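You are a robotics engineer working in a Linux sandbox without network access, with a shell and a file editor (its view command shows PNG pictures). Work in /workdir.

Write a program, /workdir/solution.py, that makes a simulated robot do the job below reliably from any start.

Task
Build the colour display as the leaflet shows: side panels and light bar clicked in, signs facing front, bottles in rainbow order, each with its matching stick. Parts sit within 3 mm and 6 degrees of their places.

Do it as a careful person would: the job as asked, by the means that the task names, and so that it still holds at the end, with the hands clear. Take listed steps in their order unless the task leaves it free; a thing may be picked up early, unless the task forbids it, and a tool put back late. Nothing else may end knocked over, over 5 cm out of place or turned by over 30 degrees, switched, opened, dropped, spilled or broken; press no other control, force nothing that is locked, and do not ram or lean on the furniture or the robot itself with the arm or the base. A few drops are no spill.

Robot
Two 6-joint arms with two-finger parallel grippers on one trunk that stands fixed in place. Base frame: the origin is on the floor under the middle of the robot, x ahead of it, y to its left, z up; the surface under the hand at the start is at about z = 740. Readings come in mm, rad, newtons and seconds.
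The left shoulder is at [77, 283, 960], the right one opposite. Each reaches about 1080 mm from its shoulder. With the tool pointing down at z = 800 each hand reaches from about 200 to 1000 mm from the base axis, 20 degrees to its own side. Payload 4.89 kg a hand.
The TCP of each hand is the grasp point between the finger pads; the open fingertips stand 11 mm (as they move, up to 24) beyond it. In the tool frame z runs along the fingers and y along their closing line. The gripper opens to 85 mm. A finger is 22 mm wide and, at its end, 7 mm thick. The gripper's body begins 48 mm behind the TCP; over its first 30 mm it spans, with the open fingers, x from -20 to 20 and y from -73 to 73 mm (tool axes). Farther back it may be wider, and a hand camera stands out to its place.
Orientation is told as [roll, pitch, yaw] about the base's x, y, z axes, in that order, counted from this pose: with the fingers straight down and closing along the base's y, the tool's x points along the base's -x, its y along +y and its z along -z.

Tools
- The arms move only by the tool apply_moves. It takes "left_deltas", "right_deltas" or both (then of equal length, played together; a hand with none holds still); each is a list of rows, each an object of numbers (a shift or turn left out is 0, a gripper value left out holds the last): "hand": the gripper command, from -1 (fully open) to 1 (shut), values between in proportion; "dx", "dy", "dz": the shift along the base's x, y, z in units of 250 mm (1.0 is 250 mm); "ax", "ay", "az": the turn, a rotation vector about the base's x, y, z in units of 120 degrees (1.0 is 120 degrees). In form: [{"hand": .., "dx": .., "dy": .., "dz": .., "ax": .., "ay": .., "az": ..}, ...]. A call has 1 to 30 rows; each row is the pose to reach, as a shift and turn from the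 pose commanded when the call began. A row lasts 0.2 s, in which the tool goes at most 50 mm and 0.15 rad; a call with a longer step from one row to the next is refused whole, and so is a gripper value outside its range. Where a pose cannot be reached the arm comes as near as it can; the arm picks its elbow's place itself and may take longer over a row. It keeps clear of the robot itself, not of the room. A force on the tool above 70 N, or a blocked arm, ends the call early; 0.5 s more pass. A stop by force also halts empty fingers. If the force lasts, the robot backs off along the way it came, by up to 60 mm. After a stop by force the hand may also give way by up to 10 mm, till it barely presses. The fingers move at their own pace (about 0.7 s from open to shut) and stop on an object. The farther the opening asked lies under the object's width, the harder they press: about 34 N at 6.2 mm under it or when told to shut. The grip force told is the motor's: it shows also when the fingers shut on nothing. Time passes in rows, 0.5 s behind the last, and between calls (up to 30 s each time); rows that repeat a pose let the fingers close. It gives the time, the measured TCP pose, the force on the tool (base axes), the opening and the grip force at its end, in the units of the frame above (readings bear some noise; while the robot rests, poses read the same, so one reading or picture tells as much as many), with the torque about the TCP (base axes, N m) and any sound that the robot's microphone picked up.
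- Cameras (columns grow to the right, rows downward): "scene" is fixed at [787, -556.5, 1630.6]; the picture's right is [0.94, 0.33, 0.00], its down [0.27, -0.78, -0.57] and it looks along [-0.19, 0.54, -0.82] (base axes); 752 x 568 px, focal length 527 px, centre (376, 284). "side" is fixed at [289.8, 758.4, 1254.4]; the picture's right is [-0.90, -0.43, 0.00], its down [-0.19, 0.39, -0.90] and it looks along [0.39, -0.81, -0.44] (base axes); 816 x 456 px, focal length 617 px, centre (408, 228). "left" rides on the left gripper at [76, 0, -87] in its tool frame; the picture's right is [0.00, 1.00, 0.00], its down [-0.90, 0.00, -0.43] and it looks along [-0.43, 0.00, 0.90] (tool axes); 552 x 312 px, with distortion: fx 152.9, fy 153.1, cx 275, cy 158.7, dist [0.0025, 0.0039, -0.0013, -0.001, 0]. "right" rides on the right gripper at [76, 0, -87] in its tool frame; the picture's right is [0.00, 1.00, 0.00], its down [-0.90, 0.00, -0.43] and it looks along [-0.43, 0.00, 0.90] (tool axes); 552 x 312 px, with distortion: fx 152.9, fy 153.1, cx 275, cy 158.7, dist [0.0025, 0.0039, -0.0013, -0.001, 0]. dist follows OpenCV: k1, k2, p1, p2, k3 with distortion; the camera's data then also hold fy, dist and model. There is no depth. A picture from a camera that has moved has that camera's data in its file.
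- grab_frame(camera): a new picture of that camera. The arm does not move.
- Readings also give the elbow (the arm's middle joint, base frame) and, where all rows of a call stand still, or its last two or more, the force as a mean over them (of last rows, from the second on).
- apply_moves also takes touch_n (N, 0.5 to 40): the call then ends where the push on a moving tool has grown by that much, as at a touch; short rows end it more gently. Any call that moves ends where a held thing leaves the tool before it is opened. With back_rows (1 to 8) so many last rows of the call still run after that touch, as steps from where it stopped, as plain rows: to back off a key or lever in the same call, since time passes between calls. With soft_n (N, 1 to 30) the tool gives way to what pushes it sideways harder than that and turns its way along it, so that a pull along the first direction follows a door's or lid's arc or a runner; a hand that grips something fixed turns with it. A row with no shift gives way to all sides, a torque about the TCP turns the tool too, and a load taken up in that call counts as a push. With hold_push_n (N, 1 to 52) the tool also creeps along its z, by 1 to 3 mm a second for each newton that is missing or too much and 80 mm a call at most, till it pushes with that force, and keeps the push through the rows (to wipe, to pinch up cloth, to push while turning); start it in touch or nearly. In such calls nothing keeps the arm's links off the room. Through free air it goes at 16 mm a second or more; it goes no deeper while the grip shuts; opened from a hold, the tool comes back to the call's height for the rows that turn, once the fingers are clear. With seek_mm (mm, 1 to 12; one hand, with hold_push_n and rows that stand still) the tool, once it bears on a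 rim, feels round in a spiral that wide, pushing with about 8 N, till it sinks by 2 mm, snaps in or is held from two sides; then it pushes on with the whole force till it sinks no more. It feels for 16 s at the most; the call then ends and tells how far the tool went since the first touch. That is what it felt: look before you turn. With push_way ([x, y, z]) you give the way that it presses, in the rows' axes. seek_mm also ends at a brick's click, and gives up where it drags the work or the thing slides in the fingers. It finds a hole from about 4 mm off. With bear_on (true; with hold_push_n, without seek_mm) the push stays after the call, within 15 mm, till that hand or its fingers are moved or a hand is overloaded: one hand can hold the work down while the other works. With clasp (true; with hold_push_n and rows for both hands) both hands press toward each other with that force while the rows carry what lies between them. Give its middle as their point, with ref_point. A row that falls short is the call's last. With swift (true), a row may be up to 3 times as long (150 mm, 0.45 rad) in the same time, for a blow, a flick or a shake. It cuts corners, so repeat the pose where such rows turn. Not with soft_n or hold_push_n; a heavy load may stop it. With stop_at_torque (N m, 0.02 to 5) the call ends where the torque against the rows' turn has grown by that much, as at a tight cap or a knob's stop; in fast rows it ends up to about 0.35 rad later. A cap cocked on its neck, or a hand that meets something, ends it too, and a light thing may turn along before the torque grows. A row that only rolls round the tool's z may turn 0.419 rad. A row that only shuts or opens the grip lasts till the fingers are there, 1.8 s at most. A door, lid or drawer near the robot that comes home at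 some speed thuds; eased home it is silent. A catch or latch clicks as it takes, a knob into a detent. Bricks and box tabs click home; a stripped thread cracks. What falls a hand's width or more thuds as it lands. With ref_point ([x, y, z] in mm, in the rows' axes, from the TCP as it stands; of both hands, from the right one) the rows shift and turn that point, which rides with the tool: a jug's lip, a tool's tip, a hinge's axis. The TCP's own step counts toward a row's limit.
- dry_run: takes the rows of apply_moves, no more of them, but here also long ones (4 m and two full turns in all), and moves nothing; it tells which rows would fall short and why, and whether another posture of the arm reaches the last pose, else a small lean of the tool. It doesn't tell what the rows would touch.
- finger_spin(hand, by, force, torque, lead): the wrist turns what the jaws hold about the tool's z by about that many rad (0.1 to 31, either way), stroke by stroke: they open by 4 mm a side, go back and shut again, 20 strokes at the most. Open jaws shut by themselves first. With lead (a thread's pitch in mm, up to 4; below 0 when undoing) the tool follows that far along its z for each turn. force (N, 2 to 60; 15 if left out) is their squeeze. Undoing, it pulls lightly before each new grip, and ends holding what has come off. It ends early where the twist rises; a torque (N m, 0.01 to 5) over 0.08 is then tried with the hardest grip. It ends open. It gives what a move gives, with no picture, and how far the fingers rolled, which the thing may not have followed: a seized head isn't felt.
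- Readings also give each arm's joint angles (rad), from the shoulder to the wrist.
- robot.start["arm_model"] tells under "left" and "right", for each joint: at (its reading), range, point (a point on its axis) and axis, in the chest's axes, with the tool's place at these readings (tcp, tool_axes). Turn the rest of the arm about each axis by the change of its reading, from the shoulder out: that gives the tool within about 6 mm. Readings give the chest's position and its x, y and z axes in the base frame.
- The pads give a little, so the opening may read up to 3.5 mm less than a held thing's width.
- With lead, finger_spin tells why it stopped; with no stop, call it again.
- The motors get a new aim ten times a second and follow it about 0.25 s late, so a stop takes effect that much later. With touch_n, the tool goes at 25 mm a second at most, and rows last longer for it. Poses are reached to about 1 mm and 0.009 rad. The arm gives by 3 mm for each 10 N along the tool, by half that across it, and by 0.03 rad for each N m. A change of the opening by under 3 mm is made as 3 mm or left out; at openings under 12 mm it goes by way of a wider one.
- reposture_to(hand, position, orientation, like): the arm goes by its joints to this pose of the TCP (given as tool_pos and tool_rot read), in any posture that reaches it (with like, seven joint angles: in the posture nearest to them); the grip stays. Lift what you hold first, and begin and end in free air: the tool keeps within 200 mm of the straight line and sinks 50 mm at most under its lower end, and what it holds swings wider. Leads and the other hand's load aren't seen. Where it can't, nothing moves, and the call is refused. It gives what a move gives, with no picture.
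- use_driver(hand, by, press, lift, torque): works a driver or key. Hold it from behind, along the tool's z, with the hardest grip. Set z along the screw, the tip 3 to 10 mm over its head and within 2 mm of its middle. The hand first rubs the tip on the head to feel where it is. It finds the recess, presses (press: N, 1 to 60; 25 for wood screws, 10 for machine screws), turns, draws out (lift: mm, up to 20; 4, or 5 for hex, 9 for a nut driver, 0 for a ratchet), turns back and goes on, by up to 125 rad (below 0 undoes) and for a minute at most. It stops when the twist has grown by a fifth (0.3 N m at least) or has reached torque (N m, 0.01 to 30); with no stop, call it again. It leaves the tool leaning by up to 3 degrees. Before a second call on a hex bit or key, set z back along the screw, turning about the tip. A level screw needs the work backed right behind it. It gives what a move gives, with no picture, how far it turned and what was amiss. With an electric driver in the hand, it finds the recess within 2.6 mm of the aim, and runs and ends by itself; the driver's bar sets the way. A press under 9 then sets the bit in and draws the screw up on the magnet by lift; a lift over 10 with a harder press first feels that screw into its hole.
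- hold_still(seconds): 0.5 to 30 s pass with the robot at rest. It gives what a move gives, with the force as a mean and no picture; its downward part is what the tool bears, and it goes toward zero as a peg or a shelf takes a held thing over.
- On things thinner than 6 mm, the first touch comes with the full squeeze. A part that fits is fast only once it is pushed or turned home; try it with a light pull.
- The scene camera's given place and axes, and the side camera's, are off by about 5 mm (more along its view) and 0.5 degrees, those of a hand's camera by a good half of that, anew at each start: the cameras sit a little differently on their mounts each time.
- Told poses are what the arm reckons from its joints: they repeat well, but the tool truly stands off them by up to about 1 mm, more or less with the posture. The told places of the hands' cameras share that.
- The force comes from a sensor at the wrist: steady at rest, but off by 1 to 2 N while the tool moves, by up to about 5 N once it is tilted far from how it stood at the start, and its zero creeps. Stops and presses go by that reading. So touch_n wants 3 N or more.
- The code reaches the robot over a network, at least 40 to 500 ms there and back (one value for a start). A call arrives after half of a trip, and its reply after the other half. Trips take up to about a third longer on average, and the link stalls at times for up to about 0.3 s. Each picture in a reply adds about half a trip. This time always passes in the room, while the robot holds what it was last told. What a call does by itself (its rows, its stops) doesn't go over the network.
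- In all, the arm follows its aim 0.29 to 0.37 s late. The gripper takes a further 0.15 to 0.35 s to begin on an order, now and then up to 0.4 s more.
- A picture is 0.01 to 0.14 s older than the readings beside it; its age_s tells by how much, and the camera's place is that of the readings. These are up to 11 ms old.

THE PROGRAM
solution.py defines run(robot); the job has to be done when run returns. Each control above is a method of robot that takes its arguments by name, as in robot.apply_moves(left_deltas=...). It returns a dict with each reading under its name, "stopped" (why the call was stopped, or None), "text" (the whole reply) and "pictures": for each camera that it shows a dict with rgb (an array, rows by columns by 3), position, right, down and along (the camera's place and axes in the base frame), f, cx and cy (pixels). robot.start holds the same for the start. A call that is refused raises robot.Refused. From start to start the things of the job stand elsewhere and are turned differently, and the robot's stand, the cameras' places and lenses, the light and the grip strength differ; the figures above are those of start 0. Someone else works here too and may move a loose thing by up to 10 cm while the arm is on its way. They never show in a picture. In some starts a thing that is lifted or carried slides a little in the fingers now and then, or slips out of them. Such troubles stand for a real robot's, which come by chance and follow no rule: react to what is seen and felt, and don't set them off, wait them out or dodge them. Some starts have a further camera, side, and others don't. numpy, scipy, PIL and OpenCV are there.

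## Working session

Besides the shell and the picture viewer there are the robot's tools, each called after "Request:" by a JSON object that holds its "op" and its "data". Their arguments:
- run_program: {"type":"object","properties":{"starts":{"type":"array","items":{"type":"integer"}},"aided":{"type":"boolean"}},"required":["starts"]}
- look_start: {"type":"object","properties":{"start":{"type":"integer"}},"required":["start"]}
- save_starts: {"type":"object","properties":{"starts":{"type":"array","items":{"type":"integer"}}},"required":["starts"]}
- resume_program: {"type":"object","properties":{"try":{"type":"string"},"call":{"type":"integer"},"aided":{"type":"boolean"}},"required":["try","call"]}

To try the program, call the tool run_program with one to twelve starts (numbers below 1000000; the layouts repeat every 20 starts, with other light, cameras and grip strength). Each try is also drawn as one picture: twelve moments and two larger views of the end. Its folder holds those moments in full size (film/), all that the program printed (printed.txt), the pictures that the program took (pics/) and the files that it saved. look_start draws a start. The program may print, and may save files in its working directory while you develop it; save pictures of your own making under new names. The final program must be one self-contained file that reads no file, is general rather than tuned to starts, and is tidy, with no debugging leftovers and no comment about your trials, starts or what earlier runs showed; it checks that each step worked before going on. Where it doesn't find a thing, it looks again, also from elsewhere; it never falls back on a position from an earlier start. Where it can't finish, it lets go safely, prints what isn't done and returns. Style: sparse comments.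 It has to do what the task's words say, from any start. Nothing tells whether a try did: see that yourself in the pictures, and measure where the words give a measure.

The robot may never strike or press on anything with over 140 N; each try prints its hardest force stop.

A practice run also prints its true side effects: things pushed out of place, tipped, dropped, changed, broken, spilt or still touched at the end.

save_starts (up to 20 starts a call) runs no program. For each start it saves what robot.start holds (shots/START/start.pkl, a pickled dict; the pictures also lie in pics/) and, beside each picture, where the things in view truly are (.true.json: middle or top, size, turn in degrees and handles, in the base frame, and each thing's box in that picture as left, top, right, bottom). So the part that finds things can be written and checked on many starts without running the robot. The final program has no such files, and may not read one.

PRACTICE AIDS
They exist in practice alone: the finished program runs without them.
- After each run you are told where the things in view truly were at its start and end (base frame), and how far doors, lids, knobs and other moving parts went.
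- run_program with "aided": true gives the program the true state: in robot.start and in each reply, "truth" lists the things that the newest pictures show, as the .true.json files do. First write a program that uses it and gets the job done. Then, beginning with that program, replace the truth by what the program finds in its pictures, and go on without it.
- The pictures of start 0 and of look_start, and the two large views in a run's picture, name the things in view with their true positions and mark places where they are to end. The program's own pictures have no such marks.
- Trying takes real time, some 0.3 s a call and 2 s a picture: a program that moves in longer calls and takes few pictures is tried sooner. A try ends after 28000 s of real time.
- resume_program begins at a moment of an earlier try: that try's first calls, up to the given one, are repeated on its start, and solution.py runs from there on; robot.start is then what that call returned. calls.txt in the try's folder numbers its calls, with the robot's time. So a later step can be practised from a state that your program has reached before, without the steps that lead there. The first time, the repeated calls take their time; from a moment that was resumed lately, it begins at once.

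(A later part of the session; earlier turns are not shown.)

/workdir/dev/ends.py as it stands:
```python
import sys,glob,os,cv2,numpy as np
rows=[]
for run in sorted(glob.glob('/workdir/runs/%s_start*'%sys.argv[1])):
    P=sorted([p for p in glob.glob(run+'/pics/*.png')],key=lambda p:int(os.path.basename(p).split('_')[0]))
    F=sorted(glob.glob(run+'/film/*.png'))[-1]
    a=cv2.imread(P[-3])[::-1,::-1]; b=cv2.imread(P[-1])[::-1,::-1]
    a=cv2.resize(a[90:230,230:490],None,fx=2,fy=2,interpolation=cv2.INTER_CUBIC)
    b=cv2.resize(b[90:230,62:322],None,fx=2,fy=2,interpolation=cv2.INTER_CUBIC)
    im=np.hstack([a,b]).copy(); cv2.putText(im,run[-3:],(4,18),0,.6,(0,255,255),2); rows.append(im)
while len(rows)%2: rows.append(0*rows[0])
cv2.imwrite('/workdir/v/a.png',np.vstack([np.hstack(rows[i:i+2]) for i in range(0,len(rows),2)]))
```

Request:
{"op": "run_program", "data": {"starts": [316,317,318,319,320,321,322,323]}}

```text
start 316: the program ran to its end; ended at 1038 s after 563 calls; force stops 0; side effects: none; picture: runs/055_start316/film.png
truly, at the start (base frame, mm): upper display shelf middle [829.0, -50.0, 756.0], turned -90.0 degrees; header sign middle [845.0, -328.0, 809.0], turned -90.0 degrees; red tester bottle middle [707.0, 160.0, 784.0], turned -115.0 degrees; orange tester bottle middle [642.0, 240.0, 784.0], turned -78.0 degrees; yellow tester bottle middle [707.0, 215.0, 784.0], turned -91.0 degrees; red tester stick middle [630.0, -383.0, 788.0], turned -90.0 degrees; orange tester stick middle [680.0, -314.0, 788.0], turned -90.0 degrees; yellow tester stick middle [630.0, -245.0, 788.0], turned -90.0 degrees; green tester bottle middle [642.0, 295.0, 784.0], turned -104.0 degrees; blue tester bottle middle [707.0, 270.0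, 784.0], turned -67.0 degrees; purple tester bottle middle [642.0, 135.0, 784.0], turned -80.0 degrees; pink tester bottle middle [642.0, 185.0, 784.0], turned -93.0 degrees; green tester stick middle [630.0, -337.0, 788.0], turned -90.0 degrees; blue tester stick middle [680.0, -268.0, 788.0], turned -90.0 degrees; purple tester stick middle [680.0, -360.0, 788.0], turned -90.0 degrees; pink tester stick middle [630.0, -291.0, 788.0], turned -90.0 degrees
truly, at the end (base frame, mm): upper display shelf middle [737.0, -50.0, 830.0], turned -90.0 degrees; header sign middle [756.0, -50.0, 885.0], turned -90.0 degrees; red tester bottle middle [728.0, 33.0, 863.0], turned -114.0 degrees; orange tester bottle middle [728.0, -38.0, 863.0], turned -78.0 degrees; yellow tester bottle middle [728.0, -108.0, 863.0], turned -91.0 degrees; red tester stick middle [729.0, -1.0, 868.0], turned -90.0 degrees; orange tester stick middle [730.0, -71.0, 868.0], turned -90.0 degrees; yellow tester stick middle [730.0, -141.0, 868.0], turned -90.0 degrees; green tester bottle middle [671.0, 66.0, 791.0], turned -105.0 degrees; blue tester bottle middle [671.0, -3.0, 791.0], turned -68.0 degrees; purple tester bottle middle [671.0, -73.0, 791.0], turned -80.0 degrees; pink tester bottle middle [671.0, -143.0, 791.0], turned -93.0 degrees; green tester stick middle [672.0, 34.0, 795.0], turned -90.0 degrees; blue tester stick middle [673.0, -36.0, 795.0], turned -90.0 degrees; purple tester stick middle [673.0, -106.0, 795.0], turned -90.0 degrees; pink tester stick middle [672.0, -176.0, 795.0], turned -90.0 degrees
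The display is built.

start 317: the program ran to its end; ended at 955 s after 527 calls; force stops 0; side effects: none; picture: runs/055_start317/film.png
truly, at the start (base frame, mm): upper display shelf middle [829.0, 0.0, 756.0], turned -90.0 degrees; header sign middle [845.0, -278.0, 809.0], turned -90.0 degrees; red tester bottle middle [707.0, 210.0, 784.0], turned -115.0 degrees; orange tester bottle middle [642.0, 290.0, 784.0], turned -78.0 degrees; yellow tester bottle middle [707.0, 265.0, 784.0], turned -91.0 degrees; red tester stick middle [630.0, -333.0, 788.0], turned -90.0 degrees; orange tester stick middle [680.0, -264.0, 788.0], turned -90.0 degrees; yellow tester stick middle [630.0, -195.0, 788.0], turned -90.0 degrees; green tester bottle middle [642.0, 345.0, 784.0], turned -104.0 degrees; blue tester bottle middle [707.0, 320.0, 784.0], turned -67.0 degrees; purple tester bottle middle [642.0, 185.0, 784.0], turned -80.0 degrees; pink tester bottle middle [642.0, 235.0, 784.0], turned -93.0 degrees; green tester stick middle [630.0, -287.0, 788.0], turned -90.0 degrees; blue tester stick middle [680.0, -218.0, 788.0], turned -90.0 degrees; purple tester stick middle [680.0, -310.0, 788.0], turned -90.0 degrees; pink tester stick middle [630.0, -241.0, 788.0], turned -90.0 degrees
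truly, at the end (base frame, mm): upper display shelf middle [737.0, 1.0, 830.0], turned -90.0 degrees; header sign middle [756.0, 1.0, 885.0], turned -90.0 degrees; red tester bottle middle [727.0, 83.0, 863.0], turned -115.0 degrees; orange tester bottle middle [728.0, 13.0, 863.0], turned -78.0 degrees; yellow tester bottle middle [729.0, -58.0, 863.0], turned -91.0 degrees; red tester stick middle [730.0, 49.0, 868.0], turned -90.0 degrees; orange tester stick middle [730.0, -21.0, 868.0], turned -90.0 degrees; yellow tester stick middle [730.0, -90.0, 868.0], turned -90.0 degrees; green tester bottle middle [671.0, 117.0, 791.0], turned -105.0 degrees; blue tester bottle middle [671.0, 46.0, 791.0], turned -68.0 degrees; purple tester bottle middle [672.0, -23.0, 791.0], turned -80.0 degrees; pink tester bottle middle [672.0, -93.0, 791.0], turned -93.0 degrees; green tester stick middle [672.0, 84.0, 795.0], turned -90.0 degrees; blue tester stick middle [672.0, 14.0, 795.0], turned -90.0 degrees; purple tester stick middle [672.0, -56.0, 795.0], turned -90.0 degrees; pink tester stick middle [673.0, -126.0, 795.0], turned -90.0 degrees
The display is built.

start 318: the program ran to its end; ended at 1019 s after 552 calls; force stops 0; side effects: none; picture: runs/055_start318/film.png
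truly, at the start (base frame, mm): upper display shelf middle [805.0, -111.0, 756.0], turned -93.0 degrees; header sign middle [795.0, -378.0, 809.0], turned -90.0 degrees; red tester bottle middle [657.0, 110.0, 784.0], turned -115.0 degrees; orange tester bottle middle [592.0, 190.0, 784.0], turned -78.0 degrees; yellow tester bottle middle [657.0, 165.0, 784.0], turned -91.0 degrees; red tester stick middle [581.0, -433.0, 788.0], turned -90.0 degrees; orange tester stick middle [630.0, -364.0, 788.0], turned -90.0 degrees; yellow tester stick middle [580.0, -295.0, 788.0], turned -90.0 degrees; green tester bottle middle [592.0, 245.0, 784.0], turned -104.0 degrees; blue tester bottle middle [657.0, 220.0, 784.0], turned -67.0 degrees; purple tester bottle middle [592.0, 85.0, 784.0], turned -80.0 degrees; pink tester bottle middle [592.0, 135.0, 784.0], turned -93.0 degrees; green tester stick middle [580.0, -387.0, 788.0], turned -90.0 degrees; blue tester stick middle [630.0, -318.0, 788.0], turned -90.0 degrees; purple tester stick middle [631.0, -410.0, 788.0], turned -90.0 degrees; pink tester stick middle [580.0, -341.0, 788.0], turned -90.0 degrees
truly, at the end (base frame, mm): upper display shelf middle [687.0, -100.0, 830.0], turned -90.0 degrees; header sign middle [706.0, -100.0, 885.0], turned -90.0 degrees; red tester bottle middle [678.0, -18.0, 863.0], turned -116.0 degrees; orange tester bottle middle [679.0, -88.0, 863.0], turned -78.0 degrees; yellow tester bottle middle [677.0, -159.0, 863.0], turned -93.0 degrees; red tester stick middle [680.0, -51.0, 868.0], turned -92.0 degrees; orange tester stick middle [679.0, -121.0, 868.0], turned -90.0 degrees; yellow tester stick middle [679.0, -191.0, 868.0], turned -90.0 degrees; green tester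 bottle middle [621.0, 17.0, 791.0], turned -104.0 degrees; blue tester bottle middle [622.0, -53.0, 791.0], turned -67.0 degrees; purple tester bottle middle [621.0, -122.0, 791.0], turned -79.0 degrees; pink tester bottle middle [621.0, -192.0, 791.0], turned -94.0 degrees; green tester stick middle [623.0, -16.0, 795.0], turned -90.0 degrees; blue tester stick middle [623.0, -86.0, 795.0], turned -90.0 degrees; purple tester stick middle [623.0, -156.0, 795.0], turned -90.0 degrees; pink tester stick middle [623.0, -226.0, 795.0], turned -90.0 degrees
The display is built.

start 319: the program ran to its end; ended at 1242 s after 640 calls; force stops 0; side effects: none; picture: runs/055_start319/film.png
truly, at the start (base frame, mm): upper display shelf middle [829.0, -50.0, 756.0], turned -90.0 degrees; header sign middle [845.0, -328.0, 809.0], turned -90.0 degrees; red tester bottle middle [707.0, 160.0, 784.0], turned -115.0 degrees; orange tester bottle middle [642.0, 240.0, 784.0], turned -78.0 degrees; yellow tester bottle middle [707.0, 215.0, 784.0], turned -91.0 degrees; red tester stick middle [630.0, -383.0, 788.0], turned -90.0 degrees; orange tester stick middle [680.0, -314.0, 788.0], turned -90.0 degrees; yellow tester stick middle [630.0, -245.0, 788.0], turned -90.0 degrees; green tester bottle middle [642.0, 295.0, 784.0], turned -104.0 degrees; blue tester bottle middle [707.0, 270.0, 784.0], turned -67.0 degrees; purple tester bottle middle [642.0, 135.0, 784.0], turned -80.0 degrees; pink tester bottle middle [642.0, 185.0, 784.0], turned -93.0 degrees; green tester stick middle [630.0, -337.0, 788.0], turned -90.0 degrees; blue tester stick middle [680.0, -268.0, 788.0], turned -90.0 degrees; purple tester stick middle [680.0,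 -360.0, 788.0], turned -90.0 degrees; pink tester stick middle [630.0, -291.0, 788.0], turned -90.0 degrees
truly, at the end (base frame, mm): upper display shelf middle [737.0, -50.0, 830.0], turned -90.0 degrees; header sign middle [756.0, -50.0, 885.0], turned -90.0 degrees; red tester bottle middle [729.0, 32.0, 863.0], turned -115.0 degrees; orange tester bottle middle [728.0, -38.0, 863.0], turned -78.0 degrees; yellow tester bottle middle [728.0, -108.0, 863.0], turned -92.0 degrees; red tester stick middle [730.0, -1.0, 868.0], turned -90.0 degrees; orange tester stick middle [729.0, -71.0, 868.0], turned -90.0 degrees; yellow tester stick middle [729.0, -141.0, 868.0], turned -90.0 degrees; green tester bottle middle [671.0, 67.0, 791.0], turned -103.0 degrees; blue tester bottle middle [671.0, -3.0, 791.0], turned -67.0 degrees; purple tester bottle middle [671.0, -73.0, 791.0], turned -79.0 degrees; pink tester bottle middle [672.0, -143.0, 791.0], turned -93.0 degrees; green tester stick middle [673.0, 34.0, 795.0], turned -90.0 degrees; blue tester stick middle [673.0, -36.0, 795.0], turned -90.0 degrees; purple tester stick middle [672.0, -106.0, 795.0], turned -90.0 degrees; pink tester stick middle [672.0, -176.0, 795.0], turned -90.0 degrees
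The display is built.

start 320: the program ran to its end; ended at 993 s after 540 calls; force stops 0; side effects: none; picture: runs/055_start320/film.png
truly, at the start (base frame, mm): upper display shelf middle [829.0, 0.0, 756.0], turned -90.0 degrees; header sign middle [845.0, -278.0, 809.0], turned -90.0 degrees; red tester bottle middle [707.0, 210.0, 784.0], turned -115.0 degrees; orange tester bottle middle [642.0, 290.0, 784.0], turned -78.0 degrees; yellow tester bottle middle [707.0, 265.0, 784.0], turned -91.0 degrees; red tester stick middle [630.0, -333.0, 788.0], turned -90.0 degrees; orange tester stick middle [680.0, -264.0, 788.0], turned -90.0 degrees; yellow tester stick middle [630.0, -195.0, 788.0], turned -90.0 degrees; green tester bottle middle [642.0, 345.0, 784.0], turned -104.0 degrees; blue tester bottle middle [707.0, 320.0, 784.0], turned -67.0 degrees; purple tester bottle middle [642.0, 185.0, 784.0], turned -80.0 degrees; pink tester bottle middle [642.0, 235.0, 784.0], turned -93.0 degrees; green tester stick middle [630.0, -287.0, 788.0], turned -90.0 degrees; blue tester stick middle [680.0, -218.0, 788.0], turned -90.0 degrees; purple tester stick middle [680.0, -310.0, 788.0], turned -90.0 degrees; pink tester stick middle [630.0, -241.0, 788.0], turned -90.0 degrees
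truly, at the end (base frame, mm): upper display shelf middle [737.0, 0.0, 830.0], turned -90.0 degrees; header sign middle [756.0, 0.0, 885.0], turned -90.0 degrees; red tester bottle middle [727.0, 82.0, 863.0], turned -115.0 degrees; orange tester bottle middle [729.0, 12.0, 863.0], turned -78.0 degrees; yellow tester bottle middle [729.0, -59.0, 863.0], turned -91.0 degrees; red tester stick middle [729.0, 49.0, 868.0], turned -90.0 degrees; orange tester stick middle [730.0, -21.0, 868.0], turned -90.0 degrees; yellow tester stick middle [730.0, -91.0, 868.0], turned -90.0 degrees; green tester bottle middle [671.0, 117.0, 791.0], turned -105.0 degrees; blue tester bottle middle [671.0, 47.0, 791.0], turned -67.0 degrees; purple tester bottle middle [671.0, -23.0, 791.0], turned -80.0 degrees; pink tester bottle middle [671.0, -93.0, 791.0], turned -94.0 degrees; green tester stick middle [672.0, 84.0, 795.0], turned -90.0 degrees; blue tester stick middle [673.0, 14.0, 795.0], turned -90.0 degrees; purple tester stick middle [673.0, -56.0, 795.0], turned -90.0 degrees; pink tester stick middle [673.0, -126.0, 795.0], turned -90.0 degrees
The display is built.

start 321: the program ran to its end; ended at 1173 s after 552 calls; force stops 0; side effects: none; picture: runs/055_start321/film.png
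truly, at the start (base frame, mm): upper display shelf middle [829.0, -50.0, 756.0], turned -90.0 degrees; header sign middle [845.0, -328.0, 809.0], turned -90.0 degrees; red tester bottle middle [707.0, 160.0, 784.0], turned -115.0 degrees; orange tester bottle middle [642.0, 240.0, 784.0], turned -78.0 degrees; yellow tester bottle middle [707.0, 215.0, 784.0], turned -91.0 degrees; red tester stick middle [630.0, -383.0, 788.0], turned -90.0 degrees; orange tester stick middle [680.0, -314.0, 788.0], turned -90.0 degrees; yellow tester stick middle [630.0, -245.0, 788.0], turned -90.0 degrees; green tester bottle middle [642.0, 295.0, 784.0], turned -104.0 degrees; blue tester bottle middle [707.0, 270.0, 784.0], turned -67.0 degrees; purple tester bottle middle [642.0, 135.0, 784.0], turned -80.0 degrees; pink tester bottle middle [642.0, 185.0, 784.0], turned -93.0 degrees; green tester stick middle [630.0, -337.0, 788.0], turned -90.0 degrees; blue tester stick middle [680.0, -268.0, 788.0], turned -90.0 degrees; purple tester stick middle [680.0, -360.0, 788.0], turned -90.0 degrees; pink tester stick middle [630.0, -291.0, 788.0], turned -90.0 degrees
truly, at the end (base frame, mm): upper display shelf middle [738.0, -50.0, 830.0], turned -90.0 degrees; header sign middle [756.0, -50.0, 885.0], turned -90.0 degrees; red tester bottle middle [729.0, 32.0, 863.0], turned -114.0 degrees; orange tester bottle middle [729.0, -37.0, 863.0], turned -77.0 degrees; yellow tester bottle middle [729.0, -108.0, 863.0], turned -97.0 degrees; red tester stick middle [731.0, 0.0, 868.0], turned -90.0 degrees; orange tester stick middle [730.0, -71.0, 868.0], turned -91.0 degrees; yellow tester stick middle [730.0, -140.0, 868.0], turned -90.0 degrees; green tester bottle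 middle [671.0, 66.0, 791.0], turned -104.0 degrees; blue tester bottle middle [672.0, -3.0, 791.0], turned -67.0 degrees; purple tester bottle middle [672.0, -73.0, 791.0], turned -79.0 degrees; pink tester bottle middle [672.0, -143.0, 791.0], turned -92.0 degrees; green tester stick middle [673.0, 34.0, 795.0], turned -90.0 degrees; blue tester stick middle [672.0, -36.0, 795.0], turned -90.0 degrees; purple tester stick middle [673.0, -106.0, 795.0], turned -90.0 degrees; pink tester stick middle [672.0, -176.0, 795.0], turned -90.0 degrees
The display is built.

start 322: the program ran to its end; ended at 1389 s after 653 calls; force stops 0; side effects: none; picture: runs/055_start322/film.png
truly, at the start (base frame, mm): upper display shelf middle [836.0, 83.0, 756.0], turned 78.0 degrees; header sign middle [845.0, -228.0, 809.0], turned -90.0 degrees; red tester bottle middle [707.0, 260.0, 784.0], turned -115.0 degrees; orange tester bottle middle [642.0, 340.0, 784.0], turned -78.0 degrees; yellow tester bottle middle [707.0, 315.0, 784.0], turned -91.0 degrees; red tester stick middle [630.0, -283.0, 788.0], turned -90.0 degrees; orange tester stick middle [680.0, -214.0, 788.0], turned -90.0 degrees; yellow tester stick middle [630.0, -145.0, 788.0], turned -90.0 degrees; green tester bottle middle [642.0, 395.0, 784.0], turned -104.0 degrees; blue tester bottle middle [707.0, 370.0, 784.0], turned -67.0 degrees; purple tester bottle middle [642.0, 235.0, 784.0], turned -80.0 degrees; pink tester bottle middle [642.0, 285.0, 784.0], turned -93.0 degrees; green tester stick middle [630.0, -237.0, 788.0], turned -90.0 degrees; blue tester stick middle [680.0, -168.0, 788.0], turned -90.0 degrees; purple tester stick middle [680.0, -260.0, 788.0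], turned -90.0 degrees; pink tester stick middle [630.0, -191.0, 788.0], turned -90.0 degrees
truly, at the end (base frame, mm): upper display shelf middle [737.0, 50.0, 830.0], turned -90.0 degrees; header sign middle [756.0, 50.0, 885.0], turned -90.0 degrees; red tester bottle middle [729.0, 132.0, 863.0], turned -115.0 degrees; orange tester bottle middle [729.0, 62.0, 863.0], turned -78.0 degrees; yellow tester bottle middle [728.0, -8.0, 863.0], turned -98.0 degrees; red tester stick middle [730.0, 99.0, 868.0], turned -90.0 degrees; orange tester stick middle [730.0, 29.0, 868.0], turned -90.0 degrees; yellow tester stick middle [730.0, -41.0, 868.0], turned -90.0 degrees; green tester bottle middle [671.0, 166.0, 791.0], turned -105.0 degrees; blue tester bottle middle [672.0, 97.0, 791.0], turned -67.0 degrees; purple tester bottle middle [672.0, 27.0, 791.0], turned -80.0 degrees; pink tester bottle middle [672.0, -43.0, 791.0], turned -93.0 degrees; green tester stick middle [672.0, 134.0, 795.0], turned -90.0 degrees; blue tester stick middle [673.0, 64.0, 795.0], turned -90.0 degrees; purple tester stick middle [672.0, -6.0, 795.0], turned -90.0 degrees; pink tester stick middle [672.0, -76.0, 795.0], turned -90.0 degrees
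front sign: it left the fingers
The display is built.

start 323: the program ran to its end; ended at 981 s after 557 calls; force stops 0; side effects: none; picture: runs/055_start323/film.png
truly, at the start (base frame, mm): upper display shelf middle [779.0, -50.0, 756.0], turned -90.0 degrees; header sign middle [795.0, -328.0, 809.0], turned -90.0 degrees; red tester bottle middle [657.0, 160.0, 784.0], turned -115.0 degrees; orange tester bottle middle [592.0, 240.0, 784.0], turned -78.0 degrees; yellow tester bottle middle [657.0, 215.0, 784.0], turned -91.0 degrees; red tester stick middle [580.0, -383.0, 788.0], turned -90.0 degrees; orange tester stick middle [630.0, -314.0, 788.0], turned -90.0 degrees; yellow tester stick middle [580.0, -245.0, 788.0], turned -90.0 degrees; green tester bottle middle [592.0, 295.0, 784.0], turned -104.0 degrees; blue tester bottle middle [657.0, 270.0, 784.0], turned -67.0 degrees; purple tester bottle middle [592.0, 135.0, 784.0], turned -80.0 degrees; pink tester bottle middle [592.0, 185.0, 784.0], turned -93.0 degrees; green tester stick middle [580.0, -337.0, 788.0], turned -90.0 degrees; blue tester stick middle [630.0, -268.0, 788.0], turned -90.0 degrees; purple tester stick middle [630.0, -360.0, 788.0], turned -90.0 degrees; pink tester stick middle [580.0, -291.0, 788.0], turned -90.0 degrees
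truly, at the end (base frame, mm): upper display shelf middle [687.0, -50.0, 830.0], turned -90.0 degrees; header sign middle [706.0, -51.0, 885.0], turned -90.0 degrees; red tester bottle middle [677.0, 32.0, 863.0], turned -115.0 degrees; orange tester bottle middle [678.0, -38.0, 863.0], turned -77.0 degrees; yellow tester bottle middle [679.0, -109.0, 863.0], turned -91.0 degrees; red tester stick middle [679.0, -2.0, 868.0], turned -90.0 degrees; orange tester stick middle [679.0, -72.0, 868.0], turned -90.0 degrees; yellow tester stick middle [679.0, -142.0, 868.0], turned -90.0 degrees; green tester bottle middle [621.0, 66.0, 791.0], turned -105.0 degrees; blue tester bottle middle [622.0, -4.0, 791.0], turned -68.0 degrees; purple tester bottle middle [621.0, -73.0, 791.0], turned -81.0 degrees; pink tester bottle middle [621.0, -144.0, 791.0], turned -94.0 degrees; green tester stick middle [622.0, 33.0, 795.0], turned -90.0 degrees; blue tester stick middle [622.0, -36.0, 795.0], turned -90.0 degrees; purple tester stick middle [622.0, -106.0, 795.0], turned -90.0 degrees; pink tester stick middle [622.0, -176.0, 795.0], turned -90.0 degrees
The display is built.
```

```bash
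cd /workdir; python3 dev/ends.py 055; cp solution.py /tmp/solution_055.py
```

```text
(no output)
```

View /workdir/v/a.png

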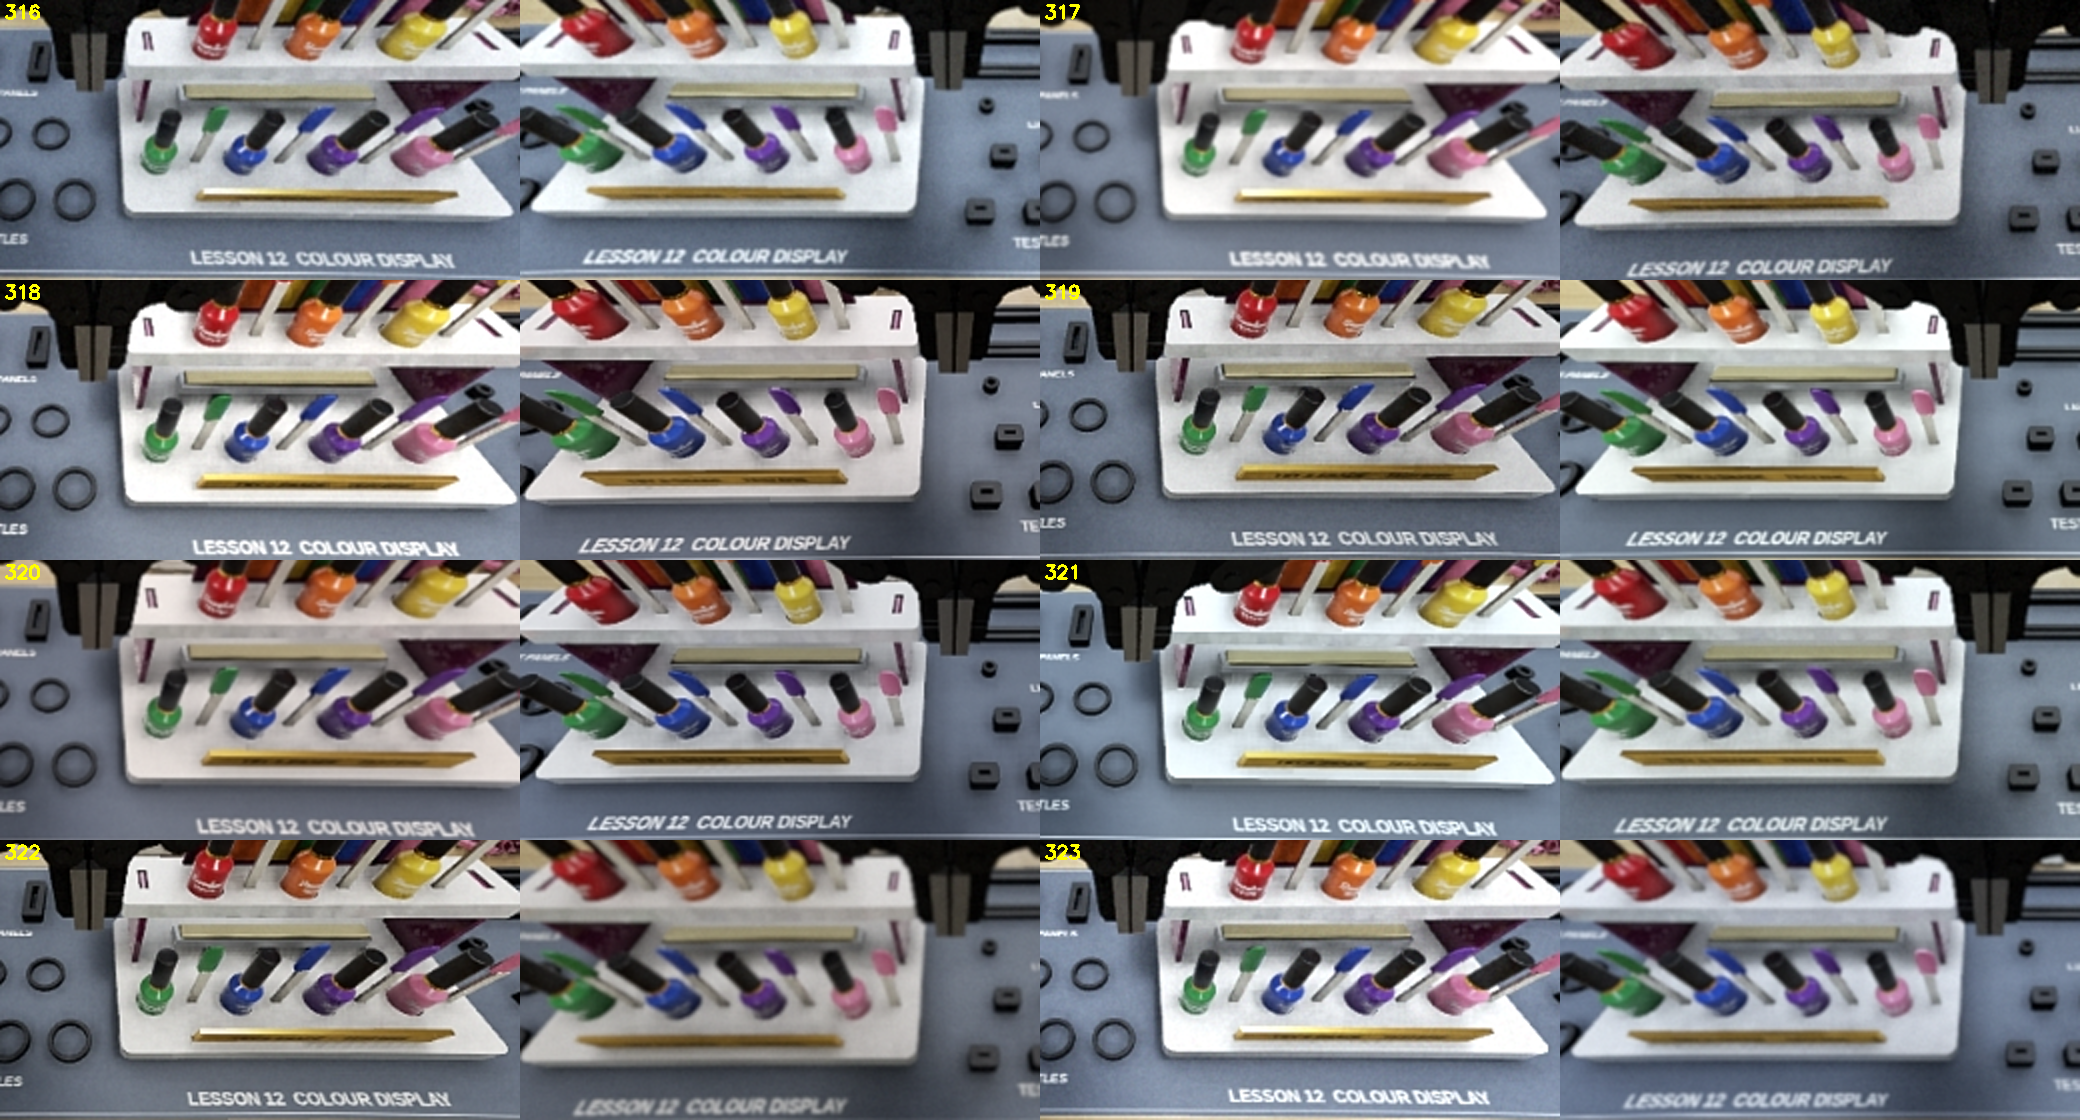

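```bash
cd /workdir; python3 - <<'E'
import glob,os,cv2,numpy as np
rows=[]
for run in ('runs/055_start322','runs/055_start319'):
    P=sorted(glob.glob(run+'/pics/*.png'),key=lambda p:int(os.path.basename(p).split('_')[0]))
    a=cv2.imread(P[-3])[::-1,::-1]
    rows.append(cv2.resize(a[170:205,320:480],None,fx=7,fy=10,interpolation=cv2.INTER_CUBIC))
P=sorted(glob.glob('runs/055_start322/pics/*.png'),key=lambda p:int(os.path.basename(p).split('_')[0]))
ims=[cv2.resize(cv2.imread(p)[::-1,::-1],(560,316)) for p in P[-10:-4]]
rows+=[np.hstack(ims[i:i+2]) for i in (0,2,4)]
cv2.imwrite('v/a.png',np.vstack(rows))
E
cat src/z_dev.py | head -90
```

```text
# ---- development overlay
import pickle, time, traceback
np.set_printoptions(precision=2,suppress=True,linewidth=200)
LOG=open('log.txt','w'); ST=dict(t=0,truth={},job=None,n=0); SH=[]
def log(*a): print('%.0f'%ST['t'],*a,file=LOG,flush=True)
def e6(T): return np.r_[T[:3,3],Rotation.from_matrix(T[:3,:3]).as_euler('xyz',degrees=True)].round(1)
def tname(p): return {'shelf':'upper display shelf'}.get(p.name,p.name.replace(' bottle',' tester bottle').replace(' stick',' tester stick'))
def err(p,T=None):
    t=ST['truth'].get(tname(p)); T=p.pose if T is None else T
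    if not t or T is None: return ''
    return 'ERR %s tilt %s/%.1f'%((apply(T,p.middle)-t['centre']).round(1),t['tilt'],tilt(T))
def wrap(cls,name,after=None,before=None):
    f=getattr(cls,name)
    def g(s,*a,**k):
        if before: before(s,*a,**k)
        r=f(s,*a,**k)
        if after: after(r,s,*a,**k)
        return r
    setattr(cls,name,g)
def truth(r):
    held=[tname(h.part) for h in ST['job'].hands if h.part] if ST['job'] else []
    for t in r.get('truth') or []:
        o=ST['truth'].get(t['name'])
        if o and t['name'] not in held and (norm(np.subtract(o['centre'],t['centre']))>2.5 or abs(o['tilt']-t['tilt'])>2): log('  MOVED',t['name'],np.subtract(t['centre'],o['centre']),t['yaw'],t['tilt'])
        ST['truth'][t['name']]=t
def onread(s,r):
    ST['t']=r['t']; s.F=np.array(r[s.side+'_wrist_force']); truth(r)
    x=[l[:110] for l in r['text'].split('\n') if not l.startswith(('left','right','chest','t:')) and 'as much as was asked' not in l and 'stops so far' not in l]
    if x and r['t']: log('  SAYS',s.side,*x)
wrap(Hand,'read',before=onread)
def rel(p): return e6(inv(ST['job'].base.pose)@p.pose) if p.pose is not None else None
_view=Job.view
def view(s,hand,reply=None):
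    reply=reply or s.robot.grab_frame(camera=hand.side); truth(reply)
    p=dict(reply['pictures'][hand.side]); p.update(name=len(SH),cam=hand.side,tp=hand.pose[:3,3],tR=hand.pose[:3,:3],w=hand.width,hands={g.side:(g.pose,g.width) for g in s.hands},truth=list(ST['truth'].values()),t=ST['t'],poses={q.name:q.pose for q in [s.base]+s.parts},mounts={g.side:(g.mount,g.balance) for g in s.hands})
    p['rgb']=cv2.imencode('.jpg',np.ascontiguousarray(np.asarray(p['rgb'],np.uint8)[...,::-1]),[1,96,cv2.IMWRITE_JPEG_SAMPLING_FACTOR,cv2.IMWRITE_JPEG_SAMPLING_FACTOR_444])[1].tobytes()
    SH.append(p); v=_view(s,hand,reply); v.name=p['name']; return v
Job.view=view
_refine=refine
def refine(shape,T,views,*a,**k):
    r=_refine(shape,T,views,*a,**k); who=[f.name for f in traceback.extract_stack() if f.name[0]!='<' and f.name!='g'][-2]
    if 'spot' not in [f.name for f in traceback.extract_stack()] or r[1]>.5: log('    fit',who,shape.solids[0].colour,[v.name for v in views][:4],e6(inv(T)@r[0]),'%.2f'%r[1])
    return r
wrap(Job,'calibrate',lambda r,s,h:log('CAL',h.side,e6(s.base.pose),e6(h.mount),h.balance,h.dazzled))
wrap(Job,'spot',lambda r,s,p,*a:log('SPOT',p.name,r,rel(p),err(p)))
wrap(Evidence,'search',lambda r,s,*a:log('    search',[(e6(T).round().tolist(),round(float(q),2)) for T,q in r[:3]]))
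wrap(Job,'mount',before=lambda s,p:log('MOUNT',p.name,rel(p)))
wrap(Job,'stand_up',before=lambda s,p:log('SWEEP',p.name,err(p)))
wrap(Job,'seek',before=lambda s,p:log('SEEK',p.name))
wrap(Job,'check',lambda r,s,p,v:log('  CHECK',p.name,r,e6(inv(p.seat)@p.pose),err(p)))
wrap(Hand,'close_on',lambda r,s,p,g,*a:log('  GRIP',s.side,p.name,s.width,rel(p),e6(g@DOWN),err(p)))
wrap(Hand,'let_go',before=lambda s,*a:s.part and log('  LETGO',s.part.name,e6(inv(s.part.seat)@s.part.pose),s.F,err(s.part)))
wrap(Hand,'play',lambda r,s,p,**k:r and not s.part and log('  STOP',s.side,s.F,gap(p[-1],s.pose)[0]))
wrap(Hand,'press',lambda r,s,f:log('  PRESS',f,s.F,s.pose[:3,3]))
wrap(Hand,'reaches',lambda r,s,*p:r or log('  NOREACH',s.side,[e6(T@DOWN).round().tolist() for T in (p[0],p[-1])]))
wrap(Hand,'arrived',lambda r,s,g:r or log('  OFF',s.side,e6(g@DOWN),*gap(g,s.pose),s.F))
wrap(Job,'lower',lambda r,s,h,o,st:log('  DAB',h.part.name,o,e6(inv(h.part.seat)@h.part.pose),h.F,err(h.part)))
wrap(Job,'inspect_grip',lambda r,s,h:log('  INSPECT',h.part.name,e6(h.grip@DOWN),err(h.part)))
wrap(Job,'fit_grip',lambda r,s,h,*a:log('  HELD',h.part.name,e6(h.grip@DOWN),err(h.part)))
wrap(Job,'build',before=lambda s:ST.update(job=s))
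_free=Job.free_hands
def free(s): log('TROUBLE',traceback.format_exc().strip().split('\n')[-1][:200],[f.name for f in traceback.extract_tb(__import__('sys').exc_info()[2]) if f.name!='g']); _free(s)
Job.free_hands=free
_att=Job.attempt
def att(s,action,part,tries):
    def safe(p):
        try: return action(p)
        except (Failed,s.robot.Refused): raise
        except Exception: log('BUG',*traceback.format_exc().split('\n')[-5:]); raise Failed('BUG')
    return _att(s,safe,part,tries)
Job.attempt=att
_print=print; SAID=set()
def print(*a,**k):
    if 'file' in k or a[0] not in SAID: SAID.add(a[0]); _print(*a,**k)
_run=run
def run(robot):
    try: _run(robot)
    except Exception: log('BUG',*traceback.format_exc().split('\n')[-5:]); print('BUG')
    finally: log('END',{k.replace(' tester',''):t['tilt'] for k,t in ST['truth'].items() if t['tilt']>1}); log('CPU',time.process_time()); pickle.dump(SH,open('shots.pkl','wb'))
def _w(w): return [round(w[0]),'w%.0f a%.1f'%w[2:4],e6(w[1]@DOWN).round()]+(['ASIDE'] if w[6] is None else [e6(w[5]@inv(w[4])@w[1]@DOWN).round(),e6(w[5]@w[6]@DOWN).round()])
wrap(Job,'ways_to_pass',lambda r,s,g,p:log('  WAYS',g.side,rel(p),len(r),*(_w(r[0]) if r else [])))
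wrap(Job,'roomy_place',lambda r,s,h:log('  WAYS aside',e6(inv(s.base.pose)@r@inv(h.grip))))
wrap(Hand,'shift',lambda r,s,by,*a,**k:'hold_push_n' in k and log('  WAYS drag',by,r,e6(inv(ST['job'].base.pose)@s.pose@DOWN),s.F))
wrap(Job,'raise_edge',before=lambda s,h,p,pl,op,g,path:log('  WAYS raise',h.side,op,pl[:3,3].round(),e6(inv(p.pose@pl)@path[0]).round(),e6(path[0]@DOWN).round(),len(path)))
__import__('warnings').filterwarnings('ignore','Gimbal')
```

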